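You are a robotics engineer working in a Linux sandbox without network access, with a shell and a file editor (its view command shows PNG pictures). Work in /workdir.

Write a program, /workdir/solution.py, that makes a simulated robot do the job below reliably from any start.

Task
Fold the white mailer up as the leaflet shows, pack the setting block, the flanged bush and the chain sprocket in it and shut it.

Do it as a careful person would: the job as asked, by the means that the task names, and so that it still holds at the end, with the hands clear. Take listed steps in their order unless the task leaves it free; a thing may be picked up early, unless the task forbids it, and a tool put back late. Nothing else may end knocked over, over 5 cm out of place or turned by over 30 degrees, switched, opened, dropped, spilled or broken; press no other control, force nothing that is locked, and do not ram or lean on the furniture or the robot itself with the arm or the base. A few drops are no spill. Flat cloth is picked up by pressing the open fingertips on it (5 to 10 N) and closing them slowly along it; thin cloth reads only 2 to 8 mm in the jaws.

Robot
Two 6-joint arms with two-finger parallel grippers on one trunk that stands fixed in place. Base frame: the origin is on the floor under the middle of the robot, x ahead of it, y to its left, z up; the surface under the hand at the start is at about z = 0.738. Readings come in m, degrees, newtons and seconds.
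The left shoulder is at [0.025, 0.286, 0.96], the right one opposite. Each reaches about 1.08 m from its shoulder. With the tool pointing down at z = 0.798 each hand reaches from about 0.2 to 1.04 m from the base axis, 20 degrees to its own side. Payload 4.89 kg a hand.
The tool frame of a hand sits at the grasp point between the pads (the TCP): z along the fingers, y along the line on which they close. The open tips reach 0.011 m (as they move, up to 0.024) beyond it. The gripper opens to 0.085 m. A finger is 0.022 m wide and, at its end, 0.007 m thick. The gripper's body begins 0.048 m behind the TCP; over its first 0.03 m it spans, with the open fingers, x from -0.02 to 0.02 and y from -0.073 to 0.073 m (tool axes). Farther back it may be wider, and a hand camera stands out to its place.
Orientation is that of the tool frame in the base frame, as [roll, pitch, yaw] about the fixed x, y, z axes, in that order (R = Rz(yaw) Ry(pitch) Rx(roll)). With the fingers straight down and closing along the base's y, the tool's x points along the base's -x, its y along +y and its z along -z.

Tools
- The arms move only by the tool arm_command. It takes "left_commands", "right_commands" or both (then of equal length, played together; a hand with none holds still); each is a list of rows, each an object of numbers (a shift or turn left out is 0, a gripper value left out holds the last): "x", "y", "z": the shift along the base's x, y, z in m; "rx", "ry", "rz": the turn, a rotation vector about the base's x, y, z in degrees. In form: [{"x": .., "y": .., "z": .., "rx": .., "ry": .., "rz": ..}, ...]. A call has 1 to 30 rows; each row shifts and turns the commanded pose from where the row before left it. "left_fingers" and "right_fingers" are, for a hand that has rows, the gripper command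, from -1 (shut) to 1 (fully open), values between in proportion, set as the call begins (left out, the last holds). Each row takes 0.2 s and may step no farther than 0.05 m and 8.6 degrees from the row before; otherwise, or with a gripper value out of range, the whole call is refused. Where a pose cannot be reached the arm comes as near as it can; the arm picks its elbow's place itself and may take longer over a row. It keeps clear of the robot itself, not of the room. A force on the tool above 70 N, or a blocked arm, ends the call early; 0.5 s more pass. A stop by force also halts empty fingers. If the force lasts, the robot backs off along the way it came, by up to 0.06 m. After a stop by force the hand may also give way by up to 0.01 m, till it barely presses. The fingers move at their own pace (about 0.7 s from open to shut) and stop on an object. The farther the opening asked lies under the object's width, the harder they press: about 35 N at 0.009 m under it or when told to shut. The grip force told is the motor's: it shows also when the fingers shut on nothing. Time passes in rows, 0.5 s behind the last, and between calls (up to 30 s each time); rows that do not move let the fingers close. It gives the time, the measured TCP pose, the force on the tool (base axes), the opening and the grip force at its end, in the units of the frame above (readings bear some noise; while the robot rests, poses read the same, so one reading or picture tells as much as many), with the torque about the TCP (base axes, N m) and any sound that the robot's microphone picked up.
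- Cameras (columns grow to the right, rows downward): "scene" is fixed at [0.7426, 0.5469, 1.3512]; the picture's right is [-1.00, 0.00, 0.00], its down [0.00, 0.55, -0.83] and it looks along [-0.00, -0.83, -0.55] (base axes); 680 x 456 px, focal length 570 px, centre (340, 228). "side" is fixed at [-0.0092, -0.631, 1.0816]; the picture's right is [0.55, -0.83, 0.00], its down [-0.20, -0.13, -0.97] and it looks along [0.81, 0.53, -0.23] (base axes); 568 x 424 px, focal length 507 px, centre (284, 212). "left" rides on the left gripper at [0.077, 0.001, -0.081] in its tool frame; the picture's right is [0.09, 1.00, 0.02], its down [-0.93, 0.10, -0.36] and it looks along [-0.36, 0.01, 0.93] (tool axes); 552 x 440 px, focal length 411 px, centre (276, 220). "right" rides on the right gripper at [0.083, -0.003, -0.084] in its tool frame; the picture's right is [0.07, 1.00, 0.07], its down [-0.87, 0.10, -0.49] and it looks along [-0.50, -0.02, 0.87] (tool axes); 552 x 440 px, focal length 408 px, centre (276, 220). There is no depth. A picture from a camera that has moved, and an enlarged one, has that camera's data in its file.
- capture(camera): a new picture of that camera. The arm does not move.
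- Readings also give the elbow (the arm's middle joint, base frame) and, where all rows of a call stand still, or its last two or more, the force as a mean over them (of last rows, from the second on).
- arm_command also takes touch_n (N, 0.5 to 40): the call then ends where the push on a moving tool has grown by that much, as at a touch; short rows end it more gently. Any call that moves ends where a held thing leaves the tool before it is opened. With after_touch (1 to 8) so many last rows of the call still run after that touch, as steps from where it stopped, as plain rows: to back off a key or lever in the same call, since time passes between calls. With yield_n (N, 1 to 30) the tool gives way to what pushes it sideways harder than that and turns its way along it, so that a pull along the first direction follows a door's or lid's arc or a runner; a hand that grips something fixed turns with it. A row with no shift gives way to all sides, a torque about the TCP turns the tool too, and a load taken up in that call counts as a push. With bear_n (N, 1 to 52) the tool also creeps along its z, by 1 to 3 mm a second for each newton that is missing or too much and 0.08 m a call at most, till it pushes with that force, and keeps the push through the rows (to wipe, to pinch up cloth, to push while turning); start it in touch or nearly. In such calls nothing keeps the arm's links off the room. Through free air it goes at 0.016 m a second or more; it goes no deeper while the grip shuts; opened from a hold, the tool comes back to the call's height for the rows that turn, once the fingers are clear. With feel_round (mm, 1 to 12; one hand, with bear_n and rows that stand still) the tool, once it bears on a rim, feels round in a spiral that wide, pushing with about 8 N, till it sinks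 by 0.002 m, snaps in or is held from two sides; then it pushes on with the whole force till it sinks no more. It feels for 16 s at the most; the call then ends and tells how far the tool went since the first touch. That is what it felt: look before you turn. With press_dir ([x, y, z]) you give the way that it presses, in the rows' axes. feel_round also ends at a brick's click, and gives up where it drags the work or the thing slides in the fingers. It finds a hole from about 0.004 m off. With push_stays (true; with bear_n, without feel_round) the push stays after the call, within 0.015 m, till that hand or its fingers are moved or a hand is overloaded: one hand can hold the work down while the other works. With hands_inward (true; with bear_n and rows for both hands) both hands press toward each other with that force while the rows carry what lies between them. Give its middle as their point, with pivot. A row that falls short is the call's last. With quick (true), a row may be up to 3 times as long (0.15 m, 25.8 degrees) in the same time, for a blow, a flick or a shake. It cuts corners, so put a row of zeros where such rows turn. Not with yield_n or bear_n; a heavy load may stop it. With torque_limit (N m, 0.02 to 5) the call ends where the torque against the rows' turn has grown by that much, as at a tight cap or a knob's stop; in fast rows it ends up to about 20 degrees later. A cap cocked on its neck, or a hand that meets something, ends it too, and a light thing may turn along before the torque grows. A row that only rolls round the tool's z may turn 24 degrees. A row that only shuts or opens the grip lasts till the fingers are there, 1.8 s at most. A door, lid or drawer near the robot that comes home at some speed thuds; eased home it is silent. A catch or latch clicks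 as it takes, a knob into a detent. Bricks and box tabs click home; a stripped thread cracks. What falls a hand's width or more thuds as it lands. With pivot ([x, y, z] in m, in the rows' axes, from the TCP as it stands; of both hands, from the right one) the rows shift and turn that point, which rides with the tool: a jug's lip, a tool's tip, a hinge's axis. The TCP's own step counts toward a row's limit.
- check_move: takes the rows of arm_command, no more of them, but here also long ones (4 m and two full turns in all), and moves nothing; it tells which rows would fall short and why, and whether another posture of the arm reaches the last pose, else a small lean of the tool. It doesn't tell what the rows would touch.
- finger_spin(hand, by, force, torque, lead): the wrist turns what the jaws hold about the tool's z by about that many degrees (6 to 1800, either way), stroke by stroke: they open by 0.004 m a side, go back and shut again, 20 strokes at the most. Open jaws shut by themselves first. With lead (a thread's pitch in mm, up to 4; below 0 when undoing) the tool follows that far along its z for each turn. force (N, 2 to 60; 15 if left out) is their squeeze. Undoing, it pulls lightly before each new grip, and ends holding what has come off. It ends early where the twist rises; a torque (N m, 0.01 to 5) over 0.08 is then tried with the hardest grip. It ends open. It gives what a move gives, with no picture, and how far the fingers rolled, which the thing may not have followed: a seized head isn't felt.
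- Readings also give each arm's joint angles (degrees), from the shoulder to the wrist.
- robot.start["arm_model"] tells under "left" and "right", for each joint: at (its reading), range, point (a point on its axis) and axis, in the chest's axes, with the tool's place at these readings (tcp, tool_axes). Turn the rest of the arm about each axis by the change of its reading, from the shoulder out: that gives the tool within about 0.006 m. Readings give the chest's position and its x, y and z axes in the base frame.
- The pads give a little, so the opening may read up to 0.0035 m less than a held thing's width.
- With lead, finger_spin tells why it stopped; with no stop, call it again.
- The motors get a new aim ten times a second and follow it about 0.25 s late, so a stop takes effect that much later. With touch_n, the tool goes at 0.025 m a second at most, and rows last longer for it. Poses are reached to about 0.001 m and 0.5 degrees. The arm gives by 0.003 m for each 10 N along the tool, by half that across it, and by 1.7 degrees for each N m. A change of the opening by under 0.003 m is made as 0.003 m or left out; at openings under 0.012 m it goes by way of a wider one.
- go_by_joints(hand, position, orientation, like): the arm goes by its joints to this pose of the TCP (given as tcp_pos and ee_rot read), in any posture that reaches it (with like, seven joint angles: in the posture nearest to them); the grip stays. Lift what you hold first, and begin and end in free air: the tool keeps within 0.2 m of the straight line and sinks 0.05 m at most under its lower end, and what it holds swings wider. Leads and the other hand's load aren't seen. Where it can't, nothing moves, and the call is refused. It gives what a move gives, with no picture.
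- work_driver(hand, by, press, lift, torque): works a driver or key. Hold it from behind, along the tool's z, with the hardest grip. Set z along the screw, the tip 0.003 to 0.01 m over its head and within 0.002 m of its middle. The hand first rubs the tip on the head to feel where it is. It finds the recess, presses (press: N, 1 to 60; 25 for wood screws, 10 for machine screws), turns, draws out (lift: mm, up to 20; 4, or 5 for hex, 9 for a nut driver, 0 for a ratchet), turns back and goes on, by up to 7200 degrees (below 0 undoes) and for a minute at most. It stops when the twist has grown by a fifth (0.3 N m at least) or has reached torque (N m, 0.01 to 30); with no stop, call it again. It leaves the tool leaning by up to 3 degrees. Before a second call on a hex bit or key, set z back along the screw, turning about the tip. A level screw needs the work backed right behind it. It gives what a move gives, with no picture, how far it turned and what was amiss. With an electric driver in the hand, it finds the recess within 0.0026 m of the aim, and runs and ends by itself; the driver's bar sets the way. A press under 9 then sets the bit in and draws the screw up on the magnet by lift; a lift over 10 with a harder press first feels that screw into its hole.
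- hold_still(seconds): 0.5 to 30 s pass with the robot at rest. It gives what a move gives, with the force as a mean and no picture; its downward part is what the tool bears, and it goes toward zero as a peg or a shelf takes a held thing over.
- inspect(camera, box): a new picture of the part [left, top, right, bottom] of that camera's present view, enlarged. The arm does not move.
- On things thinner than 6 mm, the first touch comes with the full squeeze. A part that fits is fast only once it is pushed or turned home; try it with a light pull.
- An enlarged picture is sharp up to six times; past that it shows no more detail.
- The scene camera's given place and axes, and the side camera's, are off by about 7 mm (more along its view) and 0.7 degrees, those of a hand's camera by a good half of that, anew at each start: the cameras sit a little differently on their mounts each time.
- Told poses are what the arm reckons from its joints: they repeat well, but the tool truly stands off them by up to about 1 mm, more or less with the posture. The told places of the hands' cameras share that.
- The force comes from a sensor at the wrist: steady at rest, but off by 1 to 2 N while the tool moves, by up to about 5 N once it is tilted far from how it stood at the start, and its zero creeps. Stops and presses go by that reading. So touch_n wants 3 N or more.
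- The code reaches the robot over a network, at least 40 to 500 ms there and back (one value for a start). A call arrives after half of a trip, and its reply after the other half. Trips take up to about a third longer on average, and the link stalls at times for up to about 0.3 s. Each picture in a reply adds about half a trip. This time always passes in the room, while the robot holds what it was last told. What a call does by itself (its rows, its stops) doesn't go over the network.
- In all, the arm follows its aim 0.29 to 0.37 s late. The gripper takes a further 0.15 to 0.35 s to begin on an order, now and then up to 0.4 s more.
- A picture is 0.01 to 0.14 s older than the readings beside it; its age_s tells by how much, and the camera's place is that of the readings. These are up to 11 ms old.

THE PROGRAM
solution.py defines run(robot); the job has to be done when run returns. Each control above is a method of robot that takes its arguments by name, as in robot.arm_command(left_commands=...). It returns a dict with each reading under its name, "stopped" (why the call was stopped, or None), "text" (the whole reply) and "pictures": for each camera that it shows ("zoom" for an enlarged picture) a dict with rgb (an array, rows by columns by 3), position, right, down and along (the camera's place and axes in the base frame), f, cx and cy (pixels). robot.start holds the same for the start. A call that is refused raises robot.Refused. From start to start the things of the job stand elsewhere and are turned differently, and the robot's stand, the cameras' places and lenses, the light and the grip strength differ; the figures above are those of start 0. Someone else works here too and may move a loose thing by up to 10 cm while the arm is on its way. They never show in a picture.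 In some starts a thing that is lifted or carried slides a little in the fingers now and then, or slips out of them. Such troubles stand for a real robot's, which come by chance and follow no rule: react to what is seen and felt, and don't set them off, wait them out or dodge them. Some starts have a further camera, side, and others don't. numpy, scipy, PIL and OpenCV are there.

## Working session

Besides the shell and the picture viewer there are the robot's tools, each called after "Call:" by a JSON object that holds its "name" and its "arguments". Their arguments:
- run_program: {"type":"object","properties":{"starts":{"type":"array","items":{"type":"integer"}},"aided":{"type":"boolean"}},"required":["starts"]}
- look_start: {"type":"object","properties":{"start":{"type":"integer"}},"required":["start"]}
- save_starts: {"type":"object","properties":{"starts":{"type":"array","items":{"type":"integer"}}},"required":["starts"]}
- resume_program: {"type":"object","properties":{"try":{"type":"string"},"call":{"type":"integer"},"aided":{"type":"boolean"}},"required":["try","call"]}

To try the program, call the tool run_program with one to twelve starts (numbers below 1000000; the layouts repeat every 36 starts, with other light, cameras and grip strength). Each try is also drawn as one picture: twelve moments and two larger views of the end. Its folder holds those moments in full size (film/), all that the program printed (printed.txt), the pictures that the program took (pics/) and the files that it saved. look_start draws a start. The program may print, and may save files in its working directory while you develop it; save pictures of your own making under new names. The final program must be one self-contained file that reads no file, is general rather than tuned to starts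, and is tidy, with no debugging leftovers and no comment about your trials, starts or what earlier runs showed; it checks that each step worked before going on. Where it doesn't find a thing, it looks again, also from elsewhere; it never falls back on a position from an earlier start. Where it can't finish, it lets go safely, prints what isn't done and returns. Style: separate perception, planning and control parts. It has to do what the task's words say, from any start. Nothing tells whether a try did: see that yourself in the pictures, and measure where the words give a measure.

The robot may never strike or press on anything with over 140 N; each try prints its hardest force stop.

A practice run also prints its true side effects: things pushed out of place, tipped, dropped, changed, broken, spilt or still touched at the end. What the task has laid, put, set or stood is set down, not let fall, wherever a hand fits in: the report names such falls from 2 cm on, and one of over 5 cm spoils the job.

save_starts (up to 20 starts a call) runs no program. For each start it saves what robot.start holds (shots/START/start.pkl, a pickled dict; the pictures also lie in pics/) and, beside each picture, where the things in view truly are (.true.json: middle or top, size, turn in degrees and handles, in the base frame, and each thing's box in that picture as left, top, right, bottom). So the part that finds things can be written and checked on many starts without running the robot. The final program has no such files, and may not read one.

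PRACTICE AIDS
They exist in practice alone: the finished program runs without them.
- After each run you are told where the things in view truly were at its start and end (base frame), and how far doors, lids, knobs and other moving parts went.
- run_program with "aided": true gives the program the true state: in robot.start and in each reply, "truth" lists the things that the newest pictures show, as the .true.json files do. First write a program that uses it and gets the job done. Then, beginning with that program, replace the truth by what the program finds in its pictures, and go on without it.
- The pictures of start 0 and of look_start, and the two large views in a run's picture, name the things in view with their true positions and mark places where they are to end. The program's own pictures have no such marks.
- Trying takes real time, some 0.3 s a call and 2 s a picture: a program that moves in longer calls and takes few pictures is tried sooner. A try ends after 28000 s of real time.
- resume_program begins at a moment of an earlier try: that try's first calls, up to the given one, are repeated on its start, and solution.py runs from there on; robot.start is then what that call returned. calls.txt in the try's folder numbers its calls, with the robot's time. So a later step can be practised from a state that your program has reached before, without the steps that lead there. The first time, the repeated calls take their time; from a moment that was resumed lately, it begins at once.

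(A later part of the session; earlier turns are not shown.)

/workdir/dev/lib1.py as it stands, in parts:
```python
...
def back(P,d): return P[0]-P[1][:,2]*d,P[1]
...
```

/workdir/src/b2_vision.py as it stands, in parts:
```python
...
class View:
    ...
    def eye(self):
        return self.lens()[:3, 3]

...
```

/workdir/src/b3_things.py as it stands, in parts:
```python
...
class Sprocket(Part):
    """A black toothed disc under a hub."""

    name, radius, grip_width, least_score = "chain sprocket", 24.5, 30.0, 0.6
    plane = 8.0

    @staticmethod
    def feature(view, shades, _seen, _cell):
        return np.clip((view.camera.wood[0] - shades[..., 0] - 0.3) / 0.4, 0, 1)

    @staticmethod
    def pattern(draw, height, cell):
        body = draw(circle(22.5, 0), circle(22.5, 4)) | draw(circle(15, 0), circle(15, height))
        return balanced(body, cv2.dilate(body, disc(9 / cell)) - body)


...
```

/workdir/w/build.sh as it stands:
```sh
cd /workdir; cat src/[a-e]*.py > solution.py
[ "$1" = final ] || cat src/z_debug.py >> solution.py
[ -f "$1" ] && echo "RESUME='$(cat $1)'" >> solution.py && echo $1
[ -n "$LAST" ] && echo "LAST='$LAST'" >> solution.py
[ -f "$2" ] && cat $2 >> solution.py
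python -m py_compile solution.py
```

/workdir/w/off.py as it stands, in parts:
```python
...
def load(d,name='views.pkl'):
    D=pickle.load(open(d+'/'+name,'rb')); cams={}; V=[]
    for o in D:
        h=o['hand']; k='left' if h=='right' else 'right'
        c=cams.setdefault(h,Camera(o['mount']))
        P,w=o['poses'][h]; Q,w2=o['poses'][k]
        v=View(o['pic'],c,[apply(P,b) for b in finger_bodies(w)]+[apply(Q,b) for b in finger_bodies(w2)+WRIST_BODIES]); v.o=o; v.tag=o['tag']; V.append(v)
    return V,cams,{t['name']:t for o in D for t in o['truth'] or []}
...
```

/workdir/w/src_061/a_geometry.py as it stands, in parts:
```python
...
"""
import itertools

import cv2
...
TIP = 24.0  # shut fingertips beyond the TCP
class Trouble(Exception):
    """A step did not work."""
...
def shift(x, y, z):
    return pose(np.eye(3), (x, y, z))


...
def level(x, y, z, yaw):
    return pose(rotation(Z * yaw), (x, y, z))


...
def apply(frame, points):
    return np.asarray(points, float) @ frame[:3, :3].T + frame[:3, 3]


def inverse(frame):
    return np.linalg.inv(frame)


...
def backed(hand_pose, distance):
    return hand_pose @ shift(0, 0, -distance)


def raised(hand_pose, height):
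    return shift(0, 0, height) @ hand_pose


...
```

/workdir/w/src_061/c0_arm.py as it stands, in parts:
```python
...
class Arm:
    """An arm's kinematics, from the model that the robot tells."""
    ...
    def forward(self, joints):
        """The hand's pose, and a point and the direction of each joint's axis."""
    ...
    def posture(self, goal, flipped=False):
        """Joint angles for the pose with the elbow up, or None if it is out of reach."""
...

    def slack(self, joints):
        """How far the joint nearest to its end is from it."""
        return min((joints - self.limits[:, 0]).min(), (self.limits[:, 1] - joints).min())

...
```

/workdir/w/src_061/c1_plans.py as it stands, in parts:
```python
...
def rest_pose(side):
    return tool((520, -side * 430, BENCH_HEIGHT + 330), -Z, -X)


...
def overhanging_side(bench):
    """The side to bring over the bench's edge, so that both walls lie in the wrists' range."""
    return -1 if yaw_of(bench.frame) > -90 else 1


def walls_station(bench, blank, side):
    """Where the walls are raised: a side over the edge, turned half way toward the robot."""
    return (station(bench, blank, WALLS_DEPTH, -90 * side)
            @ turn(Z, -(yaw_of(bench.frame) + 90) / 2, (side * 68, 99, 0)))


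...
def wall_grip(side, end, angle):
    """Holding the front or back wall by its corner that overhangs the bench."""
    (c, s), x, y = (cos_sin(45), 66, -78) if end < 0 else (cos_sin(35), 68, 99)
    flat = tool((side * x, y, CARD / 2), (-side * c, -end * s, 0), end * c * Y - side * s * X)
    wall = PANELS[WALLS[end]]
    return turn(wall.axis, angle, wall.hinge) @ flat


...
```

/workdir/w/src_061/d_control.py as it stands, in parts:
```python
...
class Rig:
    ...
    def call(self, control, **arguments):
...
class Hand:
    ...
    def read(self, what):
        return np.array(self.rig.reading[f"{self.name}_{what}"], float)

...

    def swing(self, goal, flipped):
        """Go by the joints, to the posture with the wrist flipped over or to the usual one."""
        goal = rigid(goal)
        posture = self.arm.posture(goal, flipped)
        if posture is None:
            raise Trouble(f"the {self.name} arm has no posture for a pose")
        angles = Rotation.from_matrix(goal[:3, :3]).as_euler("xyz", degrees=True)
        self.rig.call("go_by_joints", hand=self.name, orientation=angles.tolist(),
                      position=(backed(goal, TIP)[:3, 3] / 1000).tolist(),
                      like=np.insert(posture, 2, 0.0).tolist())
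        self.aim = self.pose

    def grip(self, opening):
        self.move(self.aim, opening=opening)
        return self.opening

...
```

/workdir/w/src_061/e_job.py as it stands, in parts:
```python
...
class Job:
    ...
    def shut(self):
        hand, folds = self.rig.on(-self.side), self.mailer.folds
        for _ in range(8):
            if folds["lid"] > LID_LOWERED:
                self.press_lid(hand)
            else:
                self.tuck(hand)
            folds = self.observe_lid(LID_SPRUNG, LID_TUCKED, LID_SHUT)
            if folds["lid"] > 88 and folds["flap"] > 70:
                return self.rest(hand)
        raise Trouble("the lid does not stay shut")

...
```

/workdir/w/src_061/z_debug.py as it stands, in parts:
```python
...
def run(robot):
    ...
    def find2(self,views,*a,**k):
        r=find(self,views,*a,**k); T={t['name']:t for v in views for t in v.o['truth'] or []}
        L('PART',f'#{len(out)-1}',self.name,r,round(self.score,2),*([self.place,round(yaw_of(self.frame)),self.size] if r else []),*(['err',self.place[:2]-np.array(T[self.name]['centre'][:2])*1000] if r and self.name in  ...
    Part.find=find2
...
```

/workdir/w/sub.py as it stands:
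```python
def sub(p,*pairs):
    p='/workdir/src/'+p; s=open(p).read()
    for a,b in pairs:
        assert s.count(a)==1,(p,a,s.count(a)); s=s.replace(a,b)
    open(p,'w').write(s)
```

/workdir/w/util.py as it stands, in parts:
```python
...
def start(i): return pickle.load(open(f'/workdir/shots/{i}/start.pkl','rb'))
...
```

```bash
cd /workdir && grep -h -B1 'FIXED' runs/068*/log.txt | grep SEE | sed 's/.*lid=/lid=/' | cut -c1-24 | tr '\n' ';'; echo; cat > w/sw.py <<'EOF'
exec(open('/workdir/w/off.py').read())
S=pickle.load(open('shots/282/start.pkl','rb'))
A={s:Arm(S['arm_model'][n],S['chest position']) for s,n in ((-1,'left'),(1,'right'))}
def path(a,p,fp,q,fq):
    j0,j1=a.posture(p,fp),a.posture(q,fq)
    if j0 is None or j1 is None: return 'none'
    P=np.array([backed(a.forward(j0+(j1-j0)*t)[0],TIP)[:3,3] for t in np.linspace(0,1,41)]); d=P[-1]-P[0]
    t=np.clip((P-P[0])@d/max(d@d,1),0,1); dev=np.linalg.norm(P-P[0]-t[:,None]*d,axis=1).max()
    return 'dev %3.0f sink %3.0f'%(dev,min(P[0,2],P[-1,2])-P[:,2].min())+(f' {j0.round()} {j1.round()}' if V else '')
class B: pass
def cases():
  for ex in (580,635):
    for ang in (-15,-1,1,15):
        b=B(); b.frame=level(ex,0,745,ang-90); side=overhanging_side(b); F=walls_station(b,np.eye(4),side)
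        for end in (-1,1):
            h=side*end; a=A[h]
            p=raised(backed(F@wall_grip(side,end,0),20),150); q=shift(*F[:3,:3]@(0,end*70,150))@backed(F@wall_grip(side,end,88),70)
            yield ex,ang,end,h,a,p,q,F
V=0
if __name__=='__main__':
  print(A[1].limits.T)
  for ex,ang,end,h,a,p,q,F in cases():
    V=ex==580 and ang==15
    print(ex,ang,end,'|',path(a,rest_pose(h),0,p,1),'|',path(a,q,1,rest_pose(h),0))
EOF
python w/sw.py
```

```text
lid=82/81 flap=81/98 lwi;lid=82/81 flap=81/97 lwi;lid=82/81 flap=82/97 lwi;lid=82/81 flap=82/97 lwi;lid=84/82 flap=82/97 lwi;lid=82/80 flap=81/97 lwi;lid=82/80 flap=83/98 lwi;lid=82/81 flap=81/97 lwi;lid=82/81 flap=83/97 lwi;lid=82/81 flap=82/97 lwi;
[[-170.  -95.    2.  -66. -170. -175.]
 [ 170.  112.  164.  273.  170.  175.]]
580 -15 -1 | dev  90 sink   0 | dev 240 sink   0
580 -15 1 | dev 171 sink   0 | dev 258 sink   0
580 -1 -1 | dev 110 sink   0 | dev 247 sink   0
580 -1 1 | dev 140 sink   0 | dev 249 sink   0
580 1 -1 | dev 110 sink   0 | dev 247 sink   0
580 1 1 | dev 140 sink   0 | dev 249 sink   0
580 15 -1 | dev  90 sink   0 [-18.  -7. 104.  97.  90. -18.] [ -5.  21. 135.  66. -33.  90.] | dev 240 sink   0 [ 22.   7. 106. -23. -99.  12.] [-18.  -7. 104.  97.  90. -18.]
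580 15 1 | dev 171 sink   0 [-18.  -7. 104.  97.  90. -18.] [ 15.  18. 142.  70. -78.  90.] | dev 258 sink   0 [  40.   11.  105.  -19. -126.   33.] [-18.  -7. 104.  97.  90. -18.]
635 -15 -1 | dev 104 sink   0 | dev 238 sink   0
635 -15 1 | dev 172 sink   0 | dev 249 sink   0
635 -1 -1 | dev 122 sink   0 | dev 244 sink   0
635 -1 1 | dev 148 sink   0 | dev 243 sink   0
635 1 -1 | dev 122 sink   0 | dev 244 sink   0
635 1 1 | dev 148 sink   0 | dev 243 sink   0
635 15 -1 | dev 104 sink   0 | dev 238 sink   0
635 15 1 | dev 172 sink   0 | dev 250 sink   0
```

```bash
cd /workdir && cat > w/sw2.py <<'EOF'
__name__='x'
exec(open('/workdir/w/sw.py').read())
for ex,ang,end,h,a,p,q,F in cases():
    if ang<0: continue
    j0,j1=a.posture(q,1),a.posture(rest_pose(h),0); Bf=inverse(level(ex,0,745,ang-90)); s=''
    for t0,t1 in ((0,.5),(.5,1)):
        P=np.array([backed(a.forward(j0+(j1-j0)*t)[0],TIP)[:3,3] for t in np.linspace(t0,t1,41)]); d=P[-1]-P[0]
        t=np.clip((P-P[0])@d/max(d@d,1),0,1); s+=' dev %.0f sink %.0f'%(np.linalg.norm(P-P[0]-t[:,None]*d,axis=1).max(),min(P[0,2],P[-1,2])-P[:,2].min())
    print(ex,ang,end,s,*[apply(Bf,a.forward(j0+(j1-j0)*t)[0][:3,3]).round().astype(int) for t in (0,.25,.5,.75,1)],((j0+j1)/2).round())
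EOF
python w/sw2.py; cat w/mock.py
```

```text
580 1 -1  dev 83 sink 0 dev 64 sink 13 [124 -72 227] [-14  -6 363] [-15 -87 461] [ 126 -133  366] [429 -67 323] [  5.   2. 103.  36.  -9.   1.]
580 1 1  dev 79 sink 0 dev 63 sink 13 [-125  -80  239] [ 21 -21 372] [ 25 -99 465] [-118 -131  366] [-431  -52  323] [  7.   0. 106.  42. -12.   2.]
580 15 -1  dev 78 sink 0 dev 64 sink 14 [116 -99 227] [  5 -13 373] [-18 -94 454] [ 104 -166  359] [ 400 -169  323] [  2.   0. 105.  37.  -4.  -3.]
580 15 1  dev 89 sink 1 dev 62 sink 13 [-132  -77  239] [ 40 -41 349] [  28 -105  468] [-127 -105  374] [-431   53  323] [ 11.   2. 104.  39. -18.   7.]
635 1 -1  dev 86 sink 0 dev 67 sink 12 [124 -72 227] [ -3 -17 369] [  -3 -114  463] [ 134 -175  367] [ 428 -122  323] [  3.   4. 100.  36.  -7.   0.]
635 1 1  dev 82 sink 0 dev 66 sink 13 [-125  -80  239] [  8 -32 379] [  11 -126  465] [-130 -172  365] [-432 -107  323] [  5.   2. 103.  42. -11.   0.]
635 15 -1  dev 82 sink 0 dev 66 sink 13 [116 -99 227] [ 11 -27 377] [ -14 -123  456] [ 101 -208  360] [ 386 -222  323] [  0.   3. 101.  37.  -3.  -4.]
635 15 1  dev 89 sink 0 dev 66 sink 12 [-132  -77  239] [ 25 -47 361] [   7 -127  471] [-149 -142  374] [-445    0  323] [  8.   4. 102.  39. -16.   5.]
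import glob,pickle,sys,time,traceback,collections
src=''.join(open(f).read() for f in sorted(glob.glob('/workdir/src/[a-e]*.py')))
exec(compile(src,'src','exec'))
np.set_printoptions(precision=1,suppress=True,linewidth=170)
class R: pass
def trial(k,ex,ang,side,off=0):
    r=R(); r.start=pickle.load(open(f'/workdir/shots/{k}/start.pkl','rb')); job=Job(r); rd=dict(r.start); rd.update(stopped=None,text='',heard='click'); job.rig.reading=rd
    bad=collections.OrderedDict()
    def setp(h,P,q):
        rd[h.name+'_tcp_pos']=backed(P,TIP)[:3,3]/1000; rd[h.name+'_ee_rot']=Rotation.from_matrix(P[:3,:3]).as_euler('xyz',degrees=True); rd[h.name+'_joint angles']=np.insert(q,2,0)
    def call(control,**a):
        who='/'.join([f.name for f in traceback.extract_stack() if f.name in vars(Job)][-2:]); job.rig.sounds+='click'
        for h in job.hands:
            if control=='go_by_joints' and a['hand']==h.name:
                q=np.array(a['like'])[Arm.MOVING]; setp(h,h.arm.forward(q)[0],q)
            for row in a.get(h.name+'_commands',[]):
                P=h.pose; P=pose(rotation([row[c] for c in('rx','ry','rz')])@P[:3,:3],P[:3,3]+1000*np.array([row[c] for c in 'xyz'])) if a.get('pivot') else (lambda T:pose(rotation([row[c] for c in('rx','ry','rz')])@T[:3,:3],T[:3,3]+1000*np.array([row[c] for c in 'xyz']))@shift(0,0,TIP))(backed(P,TIP))
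                q,ok=h.arm.follow(P,h.joints); s=h.arm.slack(q) if ok else -99
                if s<8: bad[who,h.name]=min(bad.get((who,h.name),(99,)),(round(s),str(q)))
                if np.abs(q-h.joints).max()>25: bad[who,h.name,'jump']=str(q)
                setp(h,P,q)
            if h.name+'_commands' in a and np.linalg.norm(difference(h.pose,h.aim))>1: bad[who,h.name,'drift']=np.array(difference(h.pose,h.aim)).ravel()
            if h.name+'_fingers' in a: rd[h.name+'_gripper_width']=max(.003,(a[h.name+'_fingers']+1)*.0425)
        return rd
    job.rig.call=call
    job.bench=Bench.__new__(Bench); job.bench.frame=level(ex,0,738,-90+ang)@shift(off,0,0); job.side=side
    job.mailer=Mailer(walls_station(job.bench,np.eye(4),side),{n:0 for n in PANELS})
    for h in job.hands: h.picture=lambda:None
    job.calibrate=lambda *a:True; job.feel_blank=lambda:None
    def observe(hand,vp,creases=(),cases=({},),**k):
        [hand.fly(x,0) for x in vp]
        if 'turn_to_front' in [f.name for f in traceback.extract_stack()]: job.mailer.frame=station(job.bench,job.mailer.frame,SIDES_DEPTH)
        return job.mailer.folds
    job.observe=observe
    def after(name,fn):
        f=getattr(job,name)
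        def g(*a): r=f(*a); fn(*a); return r
        setattr(job,name,g)
    after('raise_wall',lambda end,s:job.mailer.folds.update({WALLS[end]:81}))
    after('fold_ear',lambda s,end:job.mailer.folds.update({(EARS[end],s):97}))
    after('bend_flap',lambda h:job.mailer.folds.update(flap=50)); after('fold_wing',lambda h:job.mailer.folds.update({('wing',h.side):95})); after('tuck',lambda h:job.mailer.folds.update(LID_TUCKED)); after('press_lid',lambda h:job.mailer.folds.update(LID_SHUT))
    after('seat_tab',lambda h:job.mailer.folds.update(side_folds(h.side,*SIDE_ROLLED)))
    job.square_walls=lambda h:None; after('roll_sides',lambda:setattr(job.mailer,'frame',station(job.bench,job.mailer.frame,PACKING_DEPTH)))
    for n in ('calibrate_closely','raise_walls','turn_to_front','fold_all_ears','roll_sides','fold_lid_edges','shut'):
        try: getattr(job,n)()
        except Trouble as t:
            if 'stay shut' not in str(t): bad[n]=str(t),[(f.name,f.lineno) for f in traceback.extract_tb(sys.exc_info()[2]) if f.name in vars(Job)][-2:]
    print(k,ex,ang,side,off)
    for a,b in bad.items(): print('    ',a,b)
```

```bash
cd /workdir && cat > /tmp/e.py <<'EOF'
exec(open('w/sub.py').read())
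s=open('src/d_control.py').read()
old=s[s.index('    def swing('):s.index('    def grip(')]
sub('d_control.py',(old,'''    def take_posture(self, joints):
        goal = backed(self.arm.forward(joints)[0], TIP)
        angles = Rotation.from_matrix(goal[:3, :3]).as_euler("xyz", degrees=True)
        self.rig.call("go_by_joints", hand=self.name, position=(goal[:3, 3] / 1000).tolist(),
                      orientation=angles.tolist(), like=np.insert(joints, 2, 0.0).tolist())
        self.aim = self.pose

    def swing(self, goal, flipped):
        """Go by the joints from the usual posture to the one with the wrist flipped, or back.

        In two legs the hand strays less from a straight line; if the first is refused, one must do.
        """
        start, end = self.joints, self.arm.posture(goal, flipped)
        if end is None:
            raise Trouble(f"the {self.name} arm has no posture for a pose")
        with contextlib.suppress(Trouble):
            self.take_posture(self.arm.short_of_flip(start, end))
        self.take_posture(end)

'''))
sub('c0_arm.py',('''    def slack(self''','''    @staticmethod
    def short_of_flip(start, end):
        """The posture on the way between the two in which the wrist is still bent as usual."""
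        return start + (end - start) * (20 - start[4]) / (end[4] - start[4])

    def slack(self'''))
sub('a_geometry.py',('import itertools\n','import contextlib\nimport itertools\n'))
sub('e_job.py',('if folds["lid"] > 88 and folds["flap"] > 70:','if folds["lid"] > 88:'))
EOF
python /tmp/e.py; cat > w/sw3.py <<'EOF'
__name__='x'
exec(open('/workdir/w/sw.py').read())
for ex,ang,end,h,a,p,q,F in cases():
    s=''; r=a.posture(rest_pose(h),0)
    if ang<0: continue
    for j0,j1 in ((r,a.posture(p,1)),(a.posture(q,1),r)):
      m=a.short_of_flip(j0,j1)
      for u,v in ((j0,m),(m,j1)):
        P=np.array([backed(a.forward(u+(v-u)*t)[0],TIP)[:3,3] for t in np.linspace(0,1,41)]); d=P[-1]-P[0]
        t=np.clip((P-P[0])@d/max(d@d,1),0,1); s+=' %.0f/%.0f'%(np.linalg.norm(P-P[0]-t[:,None]*d,axis=1).max(),min(P[0,2],P[-1,2])-P[:,2].min())
    print(ex,ang,end,s)
EOF
python w/sw3.py; python w/t8.py | grep -v '^0 '; grep -h 'SEE' runs/068*/log.txt | grep -o 'lid=[89][0-9]/9[0-9]' | sort | uniq -c; LAST=raise_walls sh w/build.sh runs/068_start282/state_raise_walls_158.txt
```

```text
580 1 -1  31/2 40/0 126/0 44/13
580 1 1  32/7 51/0 122/0 43/13
580 15 -1  30/0 29/0 115/0 45/14
580 15 1  34/14 64/0 137/1 42/13
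635 1 -1  31/3 42/0 134/0 45/12
635 1 1  32/9 56/0 132/0 43/13
635 15 -1  30/0 31/0 123/0 46/13
635 15 1  33/15 69/0 144/0 42/12
      8 lid=92/92
      3 lid=93/92
runs/068_start282/state_raise_walls_158.txt
```

Call:
{"name": "resume_program", "arguments": {"try": "068_start282", "call": 158}}

```text
start 282: the program ran to its end; ended at 507 s after 41 calls; force stops 0; side effects: none; picture: runs/069_start282/film.png
truly, at the start (base frame, m): white mailer middle [0.727, 0.284, 0.747], turned 139.0 degrees; setting block middle [0.922, -0.091, 0.755], turned -150.0 degrees; white mailer inside top [0.725, 0.281, 0.748], turned 139.0 degrees; flanged bush middle [0.688, 0.599, 0.754], turned 91.0 degrees; chain sprocket middle [0.78, 0.602, 0.755], turned -94.0 degrees; white mailer tuck flap middle [0.583, 0.117, 0.747], turned to -0.0 degrees (shut 90.0, open 0.0); white mailer lid middle [0.629, 0.17, 0.747], turned to -0.0 degrees (shut 90.0, open 0.0); white mailer right lid wing middle [0.561, 0.228, 0.747], turned to 0.0 degrees (shut 90.0, open 0.0); white mailer left lid wing middle [0.696, 0.111, 0.747], turned to 0.0 degrees (shut 90.0, open 0.0); white mailer back wall middle [0.678, 0.226, 0.747], turned to -0.0 degrees (shut 90.0, open 0.0); white mailer right inner wall middle [0.604, 0.39, 0.747], turned to 0.0 degrees (shut 90.0, open 0.0); white mailer right back ear middle [0.601, 0.294, 0.747], turned to 0.0 degrees (shut 90.0, open 0.0); white mailer right wall top middle [0.625, 0.373, 0.747], turned to -0.0 degrees (shut 90.0, open 0.0); white mailer right front ear middle [0.699, 0.407, 0.747], turned to -0.0 degrees (shut 90.0, open 0.0); white mailer right outer wall middle [0.646, 0.354, 0.747], turned to -0.0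 degrees (shut 90.0, open 0.0); white mailer left back ear middle [0.756, 0.161, 0.747], turned to 0.0 degrees (shut 90.0, open 0.0)
truly, at the end (base frame, m): white mailer middle [0.636, -0.001, 0.747], turned 8.0 degrees; setting block middle [0.91, -0.165, 0.755], turned -120.0 degrees; white mailer inside top [0.636, 0.003, 0.748], turned 8.0 degrees; flanged bush middle [0.688, 0.599, 0.754], turned 91.0 degrees; chain sprocket middle [0.78, 0.602, 0.755], turned -94.0 degrees; white mailer front wall middle [0.644, -0.057, 0.77], turned to 78.7 degrees (shut 90.0, open 0.0); white mailer tuck flap middle [0.626, 0.078, 0.914], turned to 0.0 degrees (shut 90.0, open 0.0); white mailer lid middle [0.627, 0.067, 0.844], turned to 0.4 degrees (shut 90.0, open 0.0); white mailer right front ear middle [0.745, -0.043, 0.769], turned to -1.3 degrees (shut 90.0, open 0.0); white mailer left front ear middle [0.543, -0.071, 0.769], turned to -1.4 degrees (shut 90.0, open 0.0); white mailer right lid wing middle [0.716, 0.079, 0.845], turned to 0.0 degrees (shut 90.0, open 0.0); white mailer left lid wing middle [0.538, 0.055, 0.845], turned to -0.4 degrees (shut 90.0, open 0.0); white mailer back wall middle [0.629, 0.054, 0.771], turned to 80.0 degrees (shut 90.0, open 0.0); white mailer right outer wall middle [0.743, 0.014, 0.747], turned to 0.5 degrees (shut 90.0, open 0.0); white mailer left outer wall middle [0.529, -0.015, 0.746], turned to -1.2 degrees (shut 90.0, open 0.0); white mailer right wall top middle [0.771, 0.017, 0.747], turned to 0.3 degrees (shut 90.0, open 0.0)
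truly, parts that move: white mailer tuck flap turns from 90 (shut) to 0 (open) degrees: -0 at the start, -0 to 0.1 on the way, 0 at the end; white mailer lid turns from 90 (shut) to 0 (open) degrees: -0 at the start, -0 to 1.8 on the way, 0.4 at the end; white mailer right lid wing turns from 90 (shut) to 0 (open) degrees: 0 at the start, 0 to 0.2 on the way, 0 at the end; white mailer left lid wing turns from 90 (shut) to 0 (open) degrees: 0 at the start, -3.5 to 0.1 on the way, -0.4 at the end; white mailer back wall turns from 90 (shut) to 0 (open) degrees: -0 at the start, -0 to 136.8 on the way, 80 at the end; white mailer right inner wall turns from 90 (shut) to 0 (open) degrees: 0 at the start, 0 to 0 on the way, 0 at the end; white mailer right back ear turns from 90 (shut) to 0 (open) degrees: 0 at the start, 0 to 0.2 on the way, 0 at the end; white mailer right wall top turns from 90 (shut) to 0 (open) degrees: -0 at the start, -0 to 0.3 on the way, 0.3 at the end
The mailer is folded, packed and shut.
```

```bash
cd /workdir && grep -B1 like runs/069_start282/log.txt | cut -c1-62; sh w/build.sh final && cp -r src w/src_070 && awk 'length>100' solution.py; grep -n 'open(\|pickle\|truth\|print(\|self.score\|time.sleep' solution.py; grep -n '#' solution.py | grep -v '# ---\|# ===' | cut -c1-150
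```

```text
   164 388.0 rest r [-169.2 -408.8  322. ] e[-0.4 -0.1 -0.3] F
   165 390.5 raise_wall like r [-154.   -89.5  245.4] e[ 15.  
   166 392.7 raise_wall like r [-80.3 -92.4 151.1] e[ 74.   -2
--
   175 432.1 raise_wall r [-115.6 -124.5  228.2] e[-0.2 -0.3  
   176 435.5 raise_wall like r [-184.3  -35.4  417.6] e[-69.2 
   177 438.0 raise_wall like r [-168.7 -408.6  322.4] e[  15.8
--
   182 449.4 rest r [-168.9 -409.1  322.7] e[-0.5 -0.   0.4] F
   183 452.0 raise_wall like l [-150.    89.1  292.9] e[ -94.8
   184 455.0 raise_wall like l [-84.3 110.5 151. ] e[  66.    
--
   193 494.0 raise_wall l [-125.5  124.8  239.6] e[-0.3  0.3  
   194 498.0 raise_wall like l [-178.6   60.7  416.2] e[-53.6 
   195 500.5 raise_wall like l [-55.8 441.9 322.4] e[123.3 382
442:def match_print(views, frame, folds):
514:        folds["lid"], lined_up = match_print(views, frame, folds)
674:        self.score = score
2007:        print("The mailer is folded, packed and shut.")
2009:        print(f"Stopped: {trouble}. Not done: {'; '.join(name for name, _ in todo)}.")
2014:                print(f"The {hand.name} hand could not draw back: {further}.")
17:# Geometry
21:TIP = 24.0  # shut fingertips beyond the TCP
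126:# Shapes of the mailer and of the hands
130:WALL_Y, EAR_X, SIDE_X, WING_X = 51.5, 80.0, 83.0, 72.0  # creases
227:# Perception
249:        self.wood = self.floor = None  # their shades, as this camera shows them
259:        self.whiteness = blur(self.rgb @ (-0.5, 0.5, 0.5), 0.7)  # about nil for wood in any light
342:LID_LOWERED = 62  # the lid stays past this angle only with its flap in the box
736:# Planning
814:BENCH_HEIGHT = 738.0  # as the robot's description gives it; measured before it is relied on
817:          ((720, 430, 420), (740, 30))]  # eye and target of the left camera, over the bench
819:         + [(x, 130) for x in range(500, -501, -200)])  # places on the bench for closer looks
847:BALANCE = np.array([0.0, 42.0, CARD])  # the blank's middle: it sweeps least when turned about it
914:# `side` is -1 for the mailer's left and 1 for its right, `end` -1 for its front and 1 for its back.
918:CREASE_SETS_IN = 18  # seconds; a crease held that long keeps about 0.6 of its bend
955:TILT_PER_DROP = {"front": 0.95, "back": 1.25}  # degrees for each millimetre that held ears sink
1092:SEATS = {Sprocket: (-33, 19, 20), Bush: (30, 24, 20), Block: (13, -23, 3)}  # x, y, the hand's lean
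1175:# Control
1365:# The job
1369:SURE, AGREED = 0.86, 0.72  # shares of the model's edges that are found where it puts them
```

```bash
cd /workdir && sed -i '/^        self.score = score$/d' src/b3_things.py && sed -i 's/,round(self.score,2)//' src/z_debug.py && sh w/build.sh final && rm -rf w/src_070 && cp -r src w/src_070 && cp solution.py w/solution_070.py && python - <<'EOF'
import ast,re,collections
s=open('solution.py').read(); t=ast.parse(s); words=collections.Counter(re.findall(r'\w+',s))
names={n.name for n in ast.walk(t) if isinstance(n,(ast.FunctionDef,ast.ClassDef))}|{n.id for n in ast.walk(t) if isinstance(n,ast.Name) and isinstance(n.ctx,ast.Store)}|{n.attr for n in ast.walk(t) if isinstance(n,ast.Attribute) and isinstance(n.ctx,ast.Store)}
print('unused:',[n for n in names if words[n]<2])
EOF
```

```text
unused: ['__call__', 'run']
```

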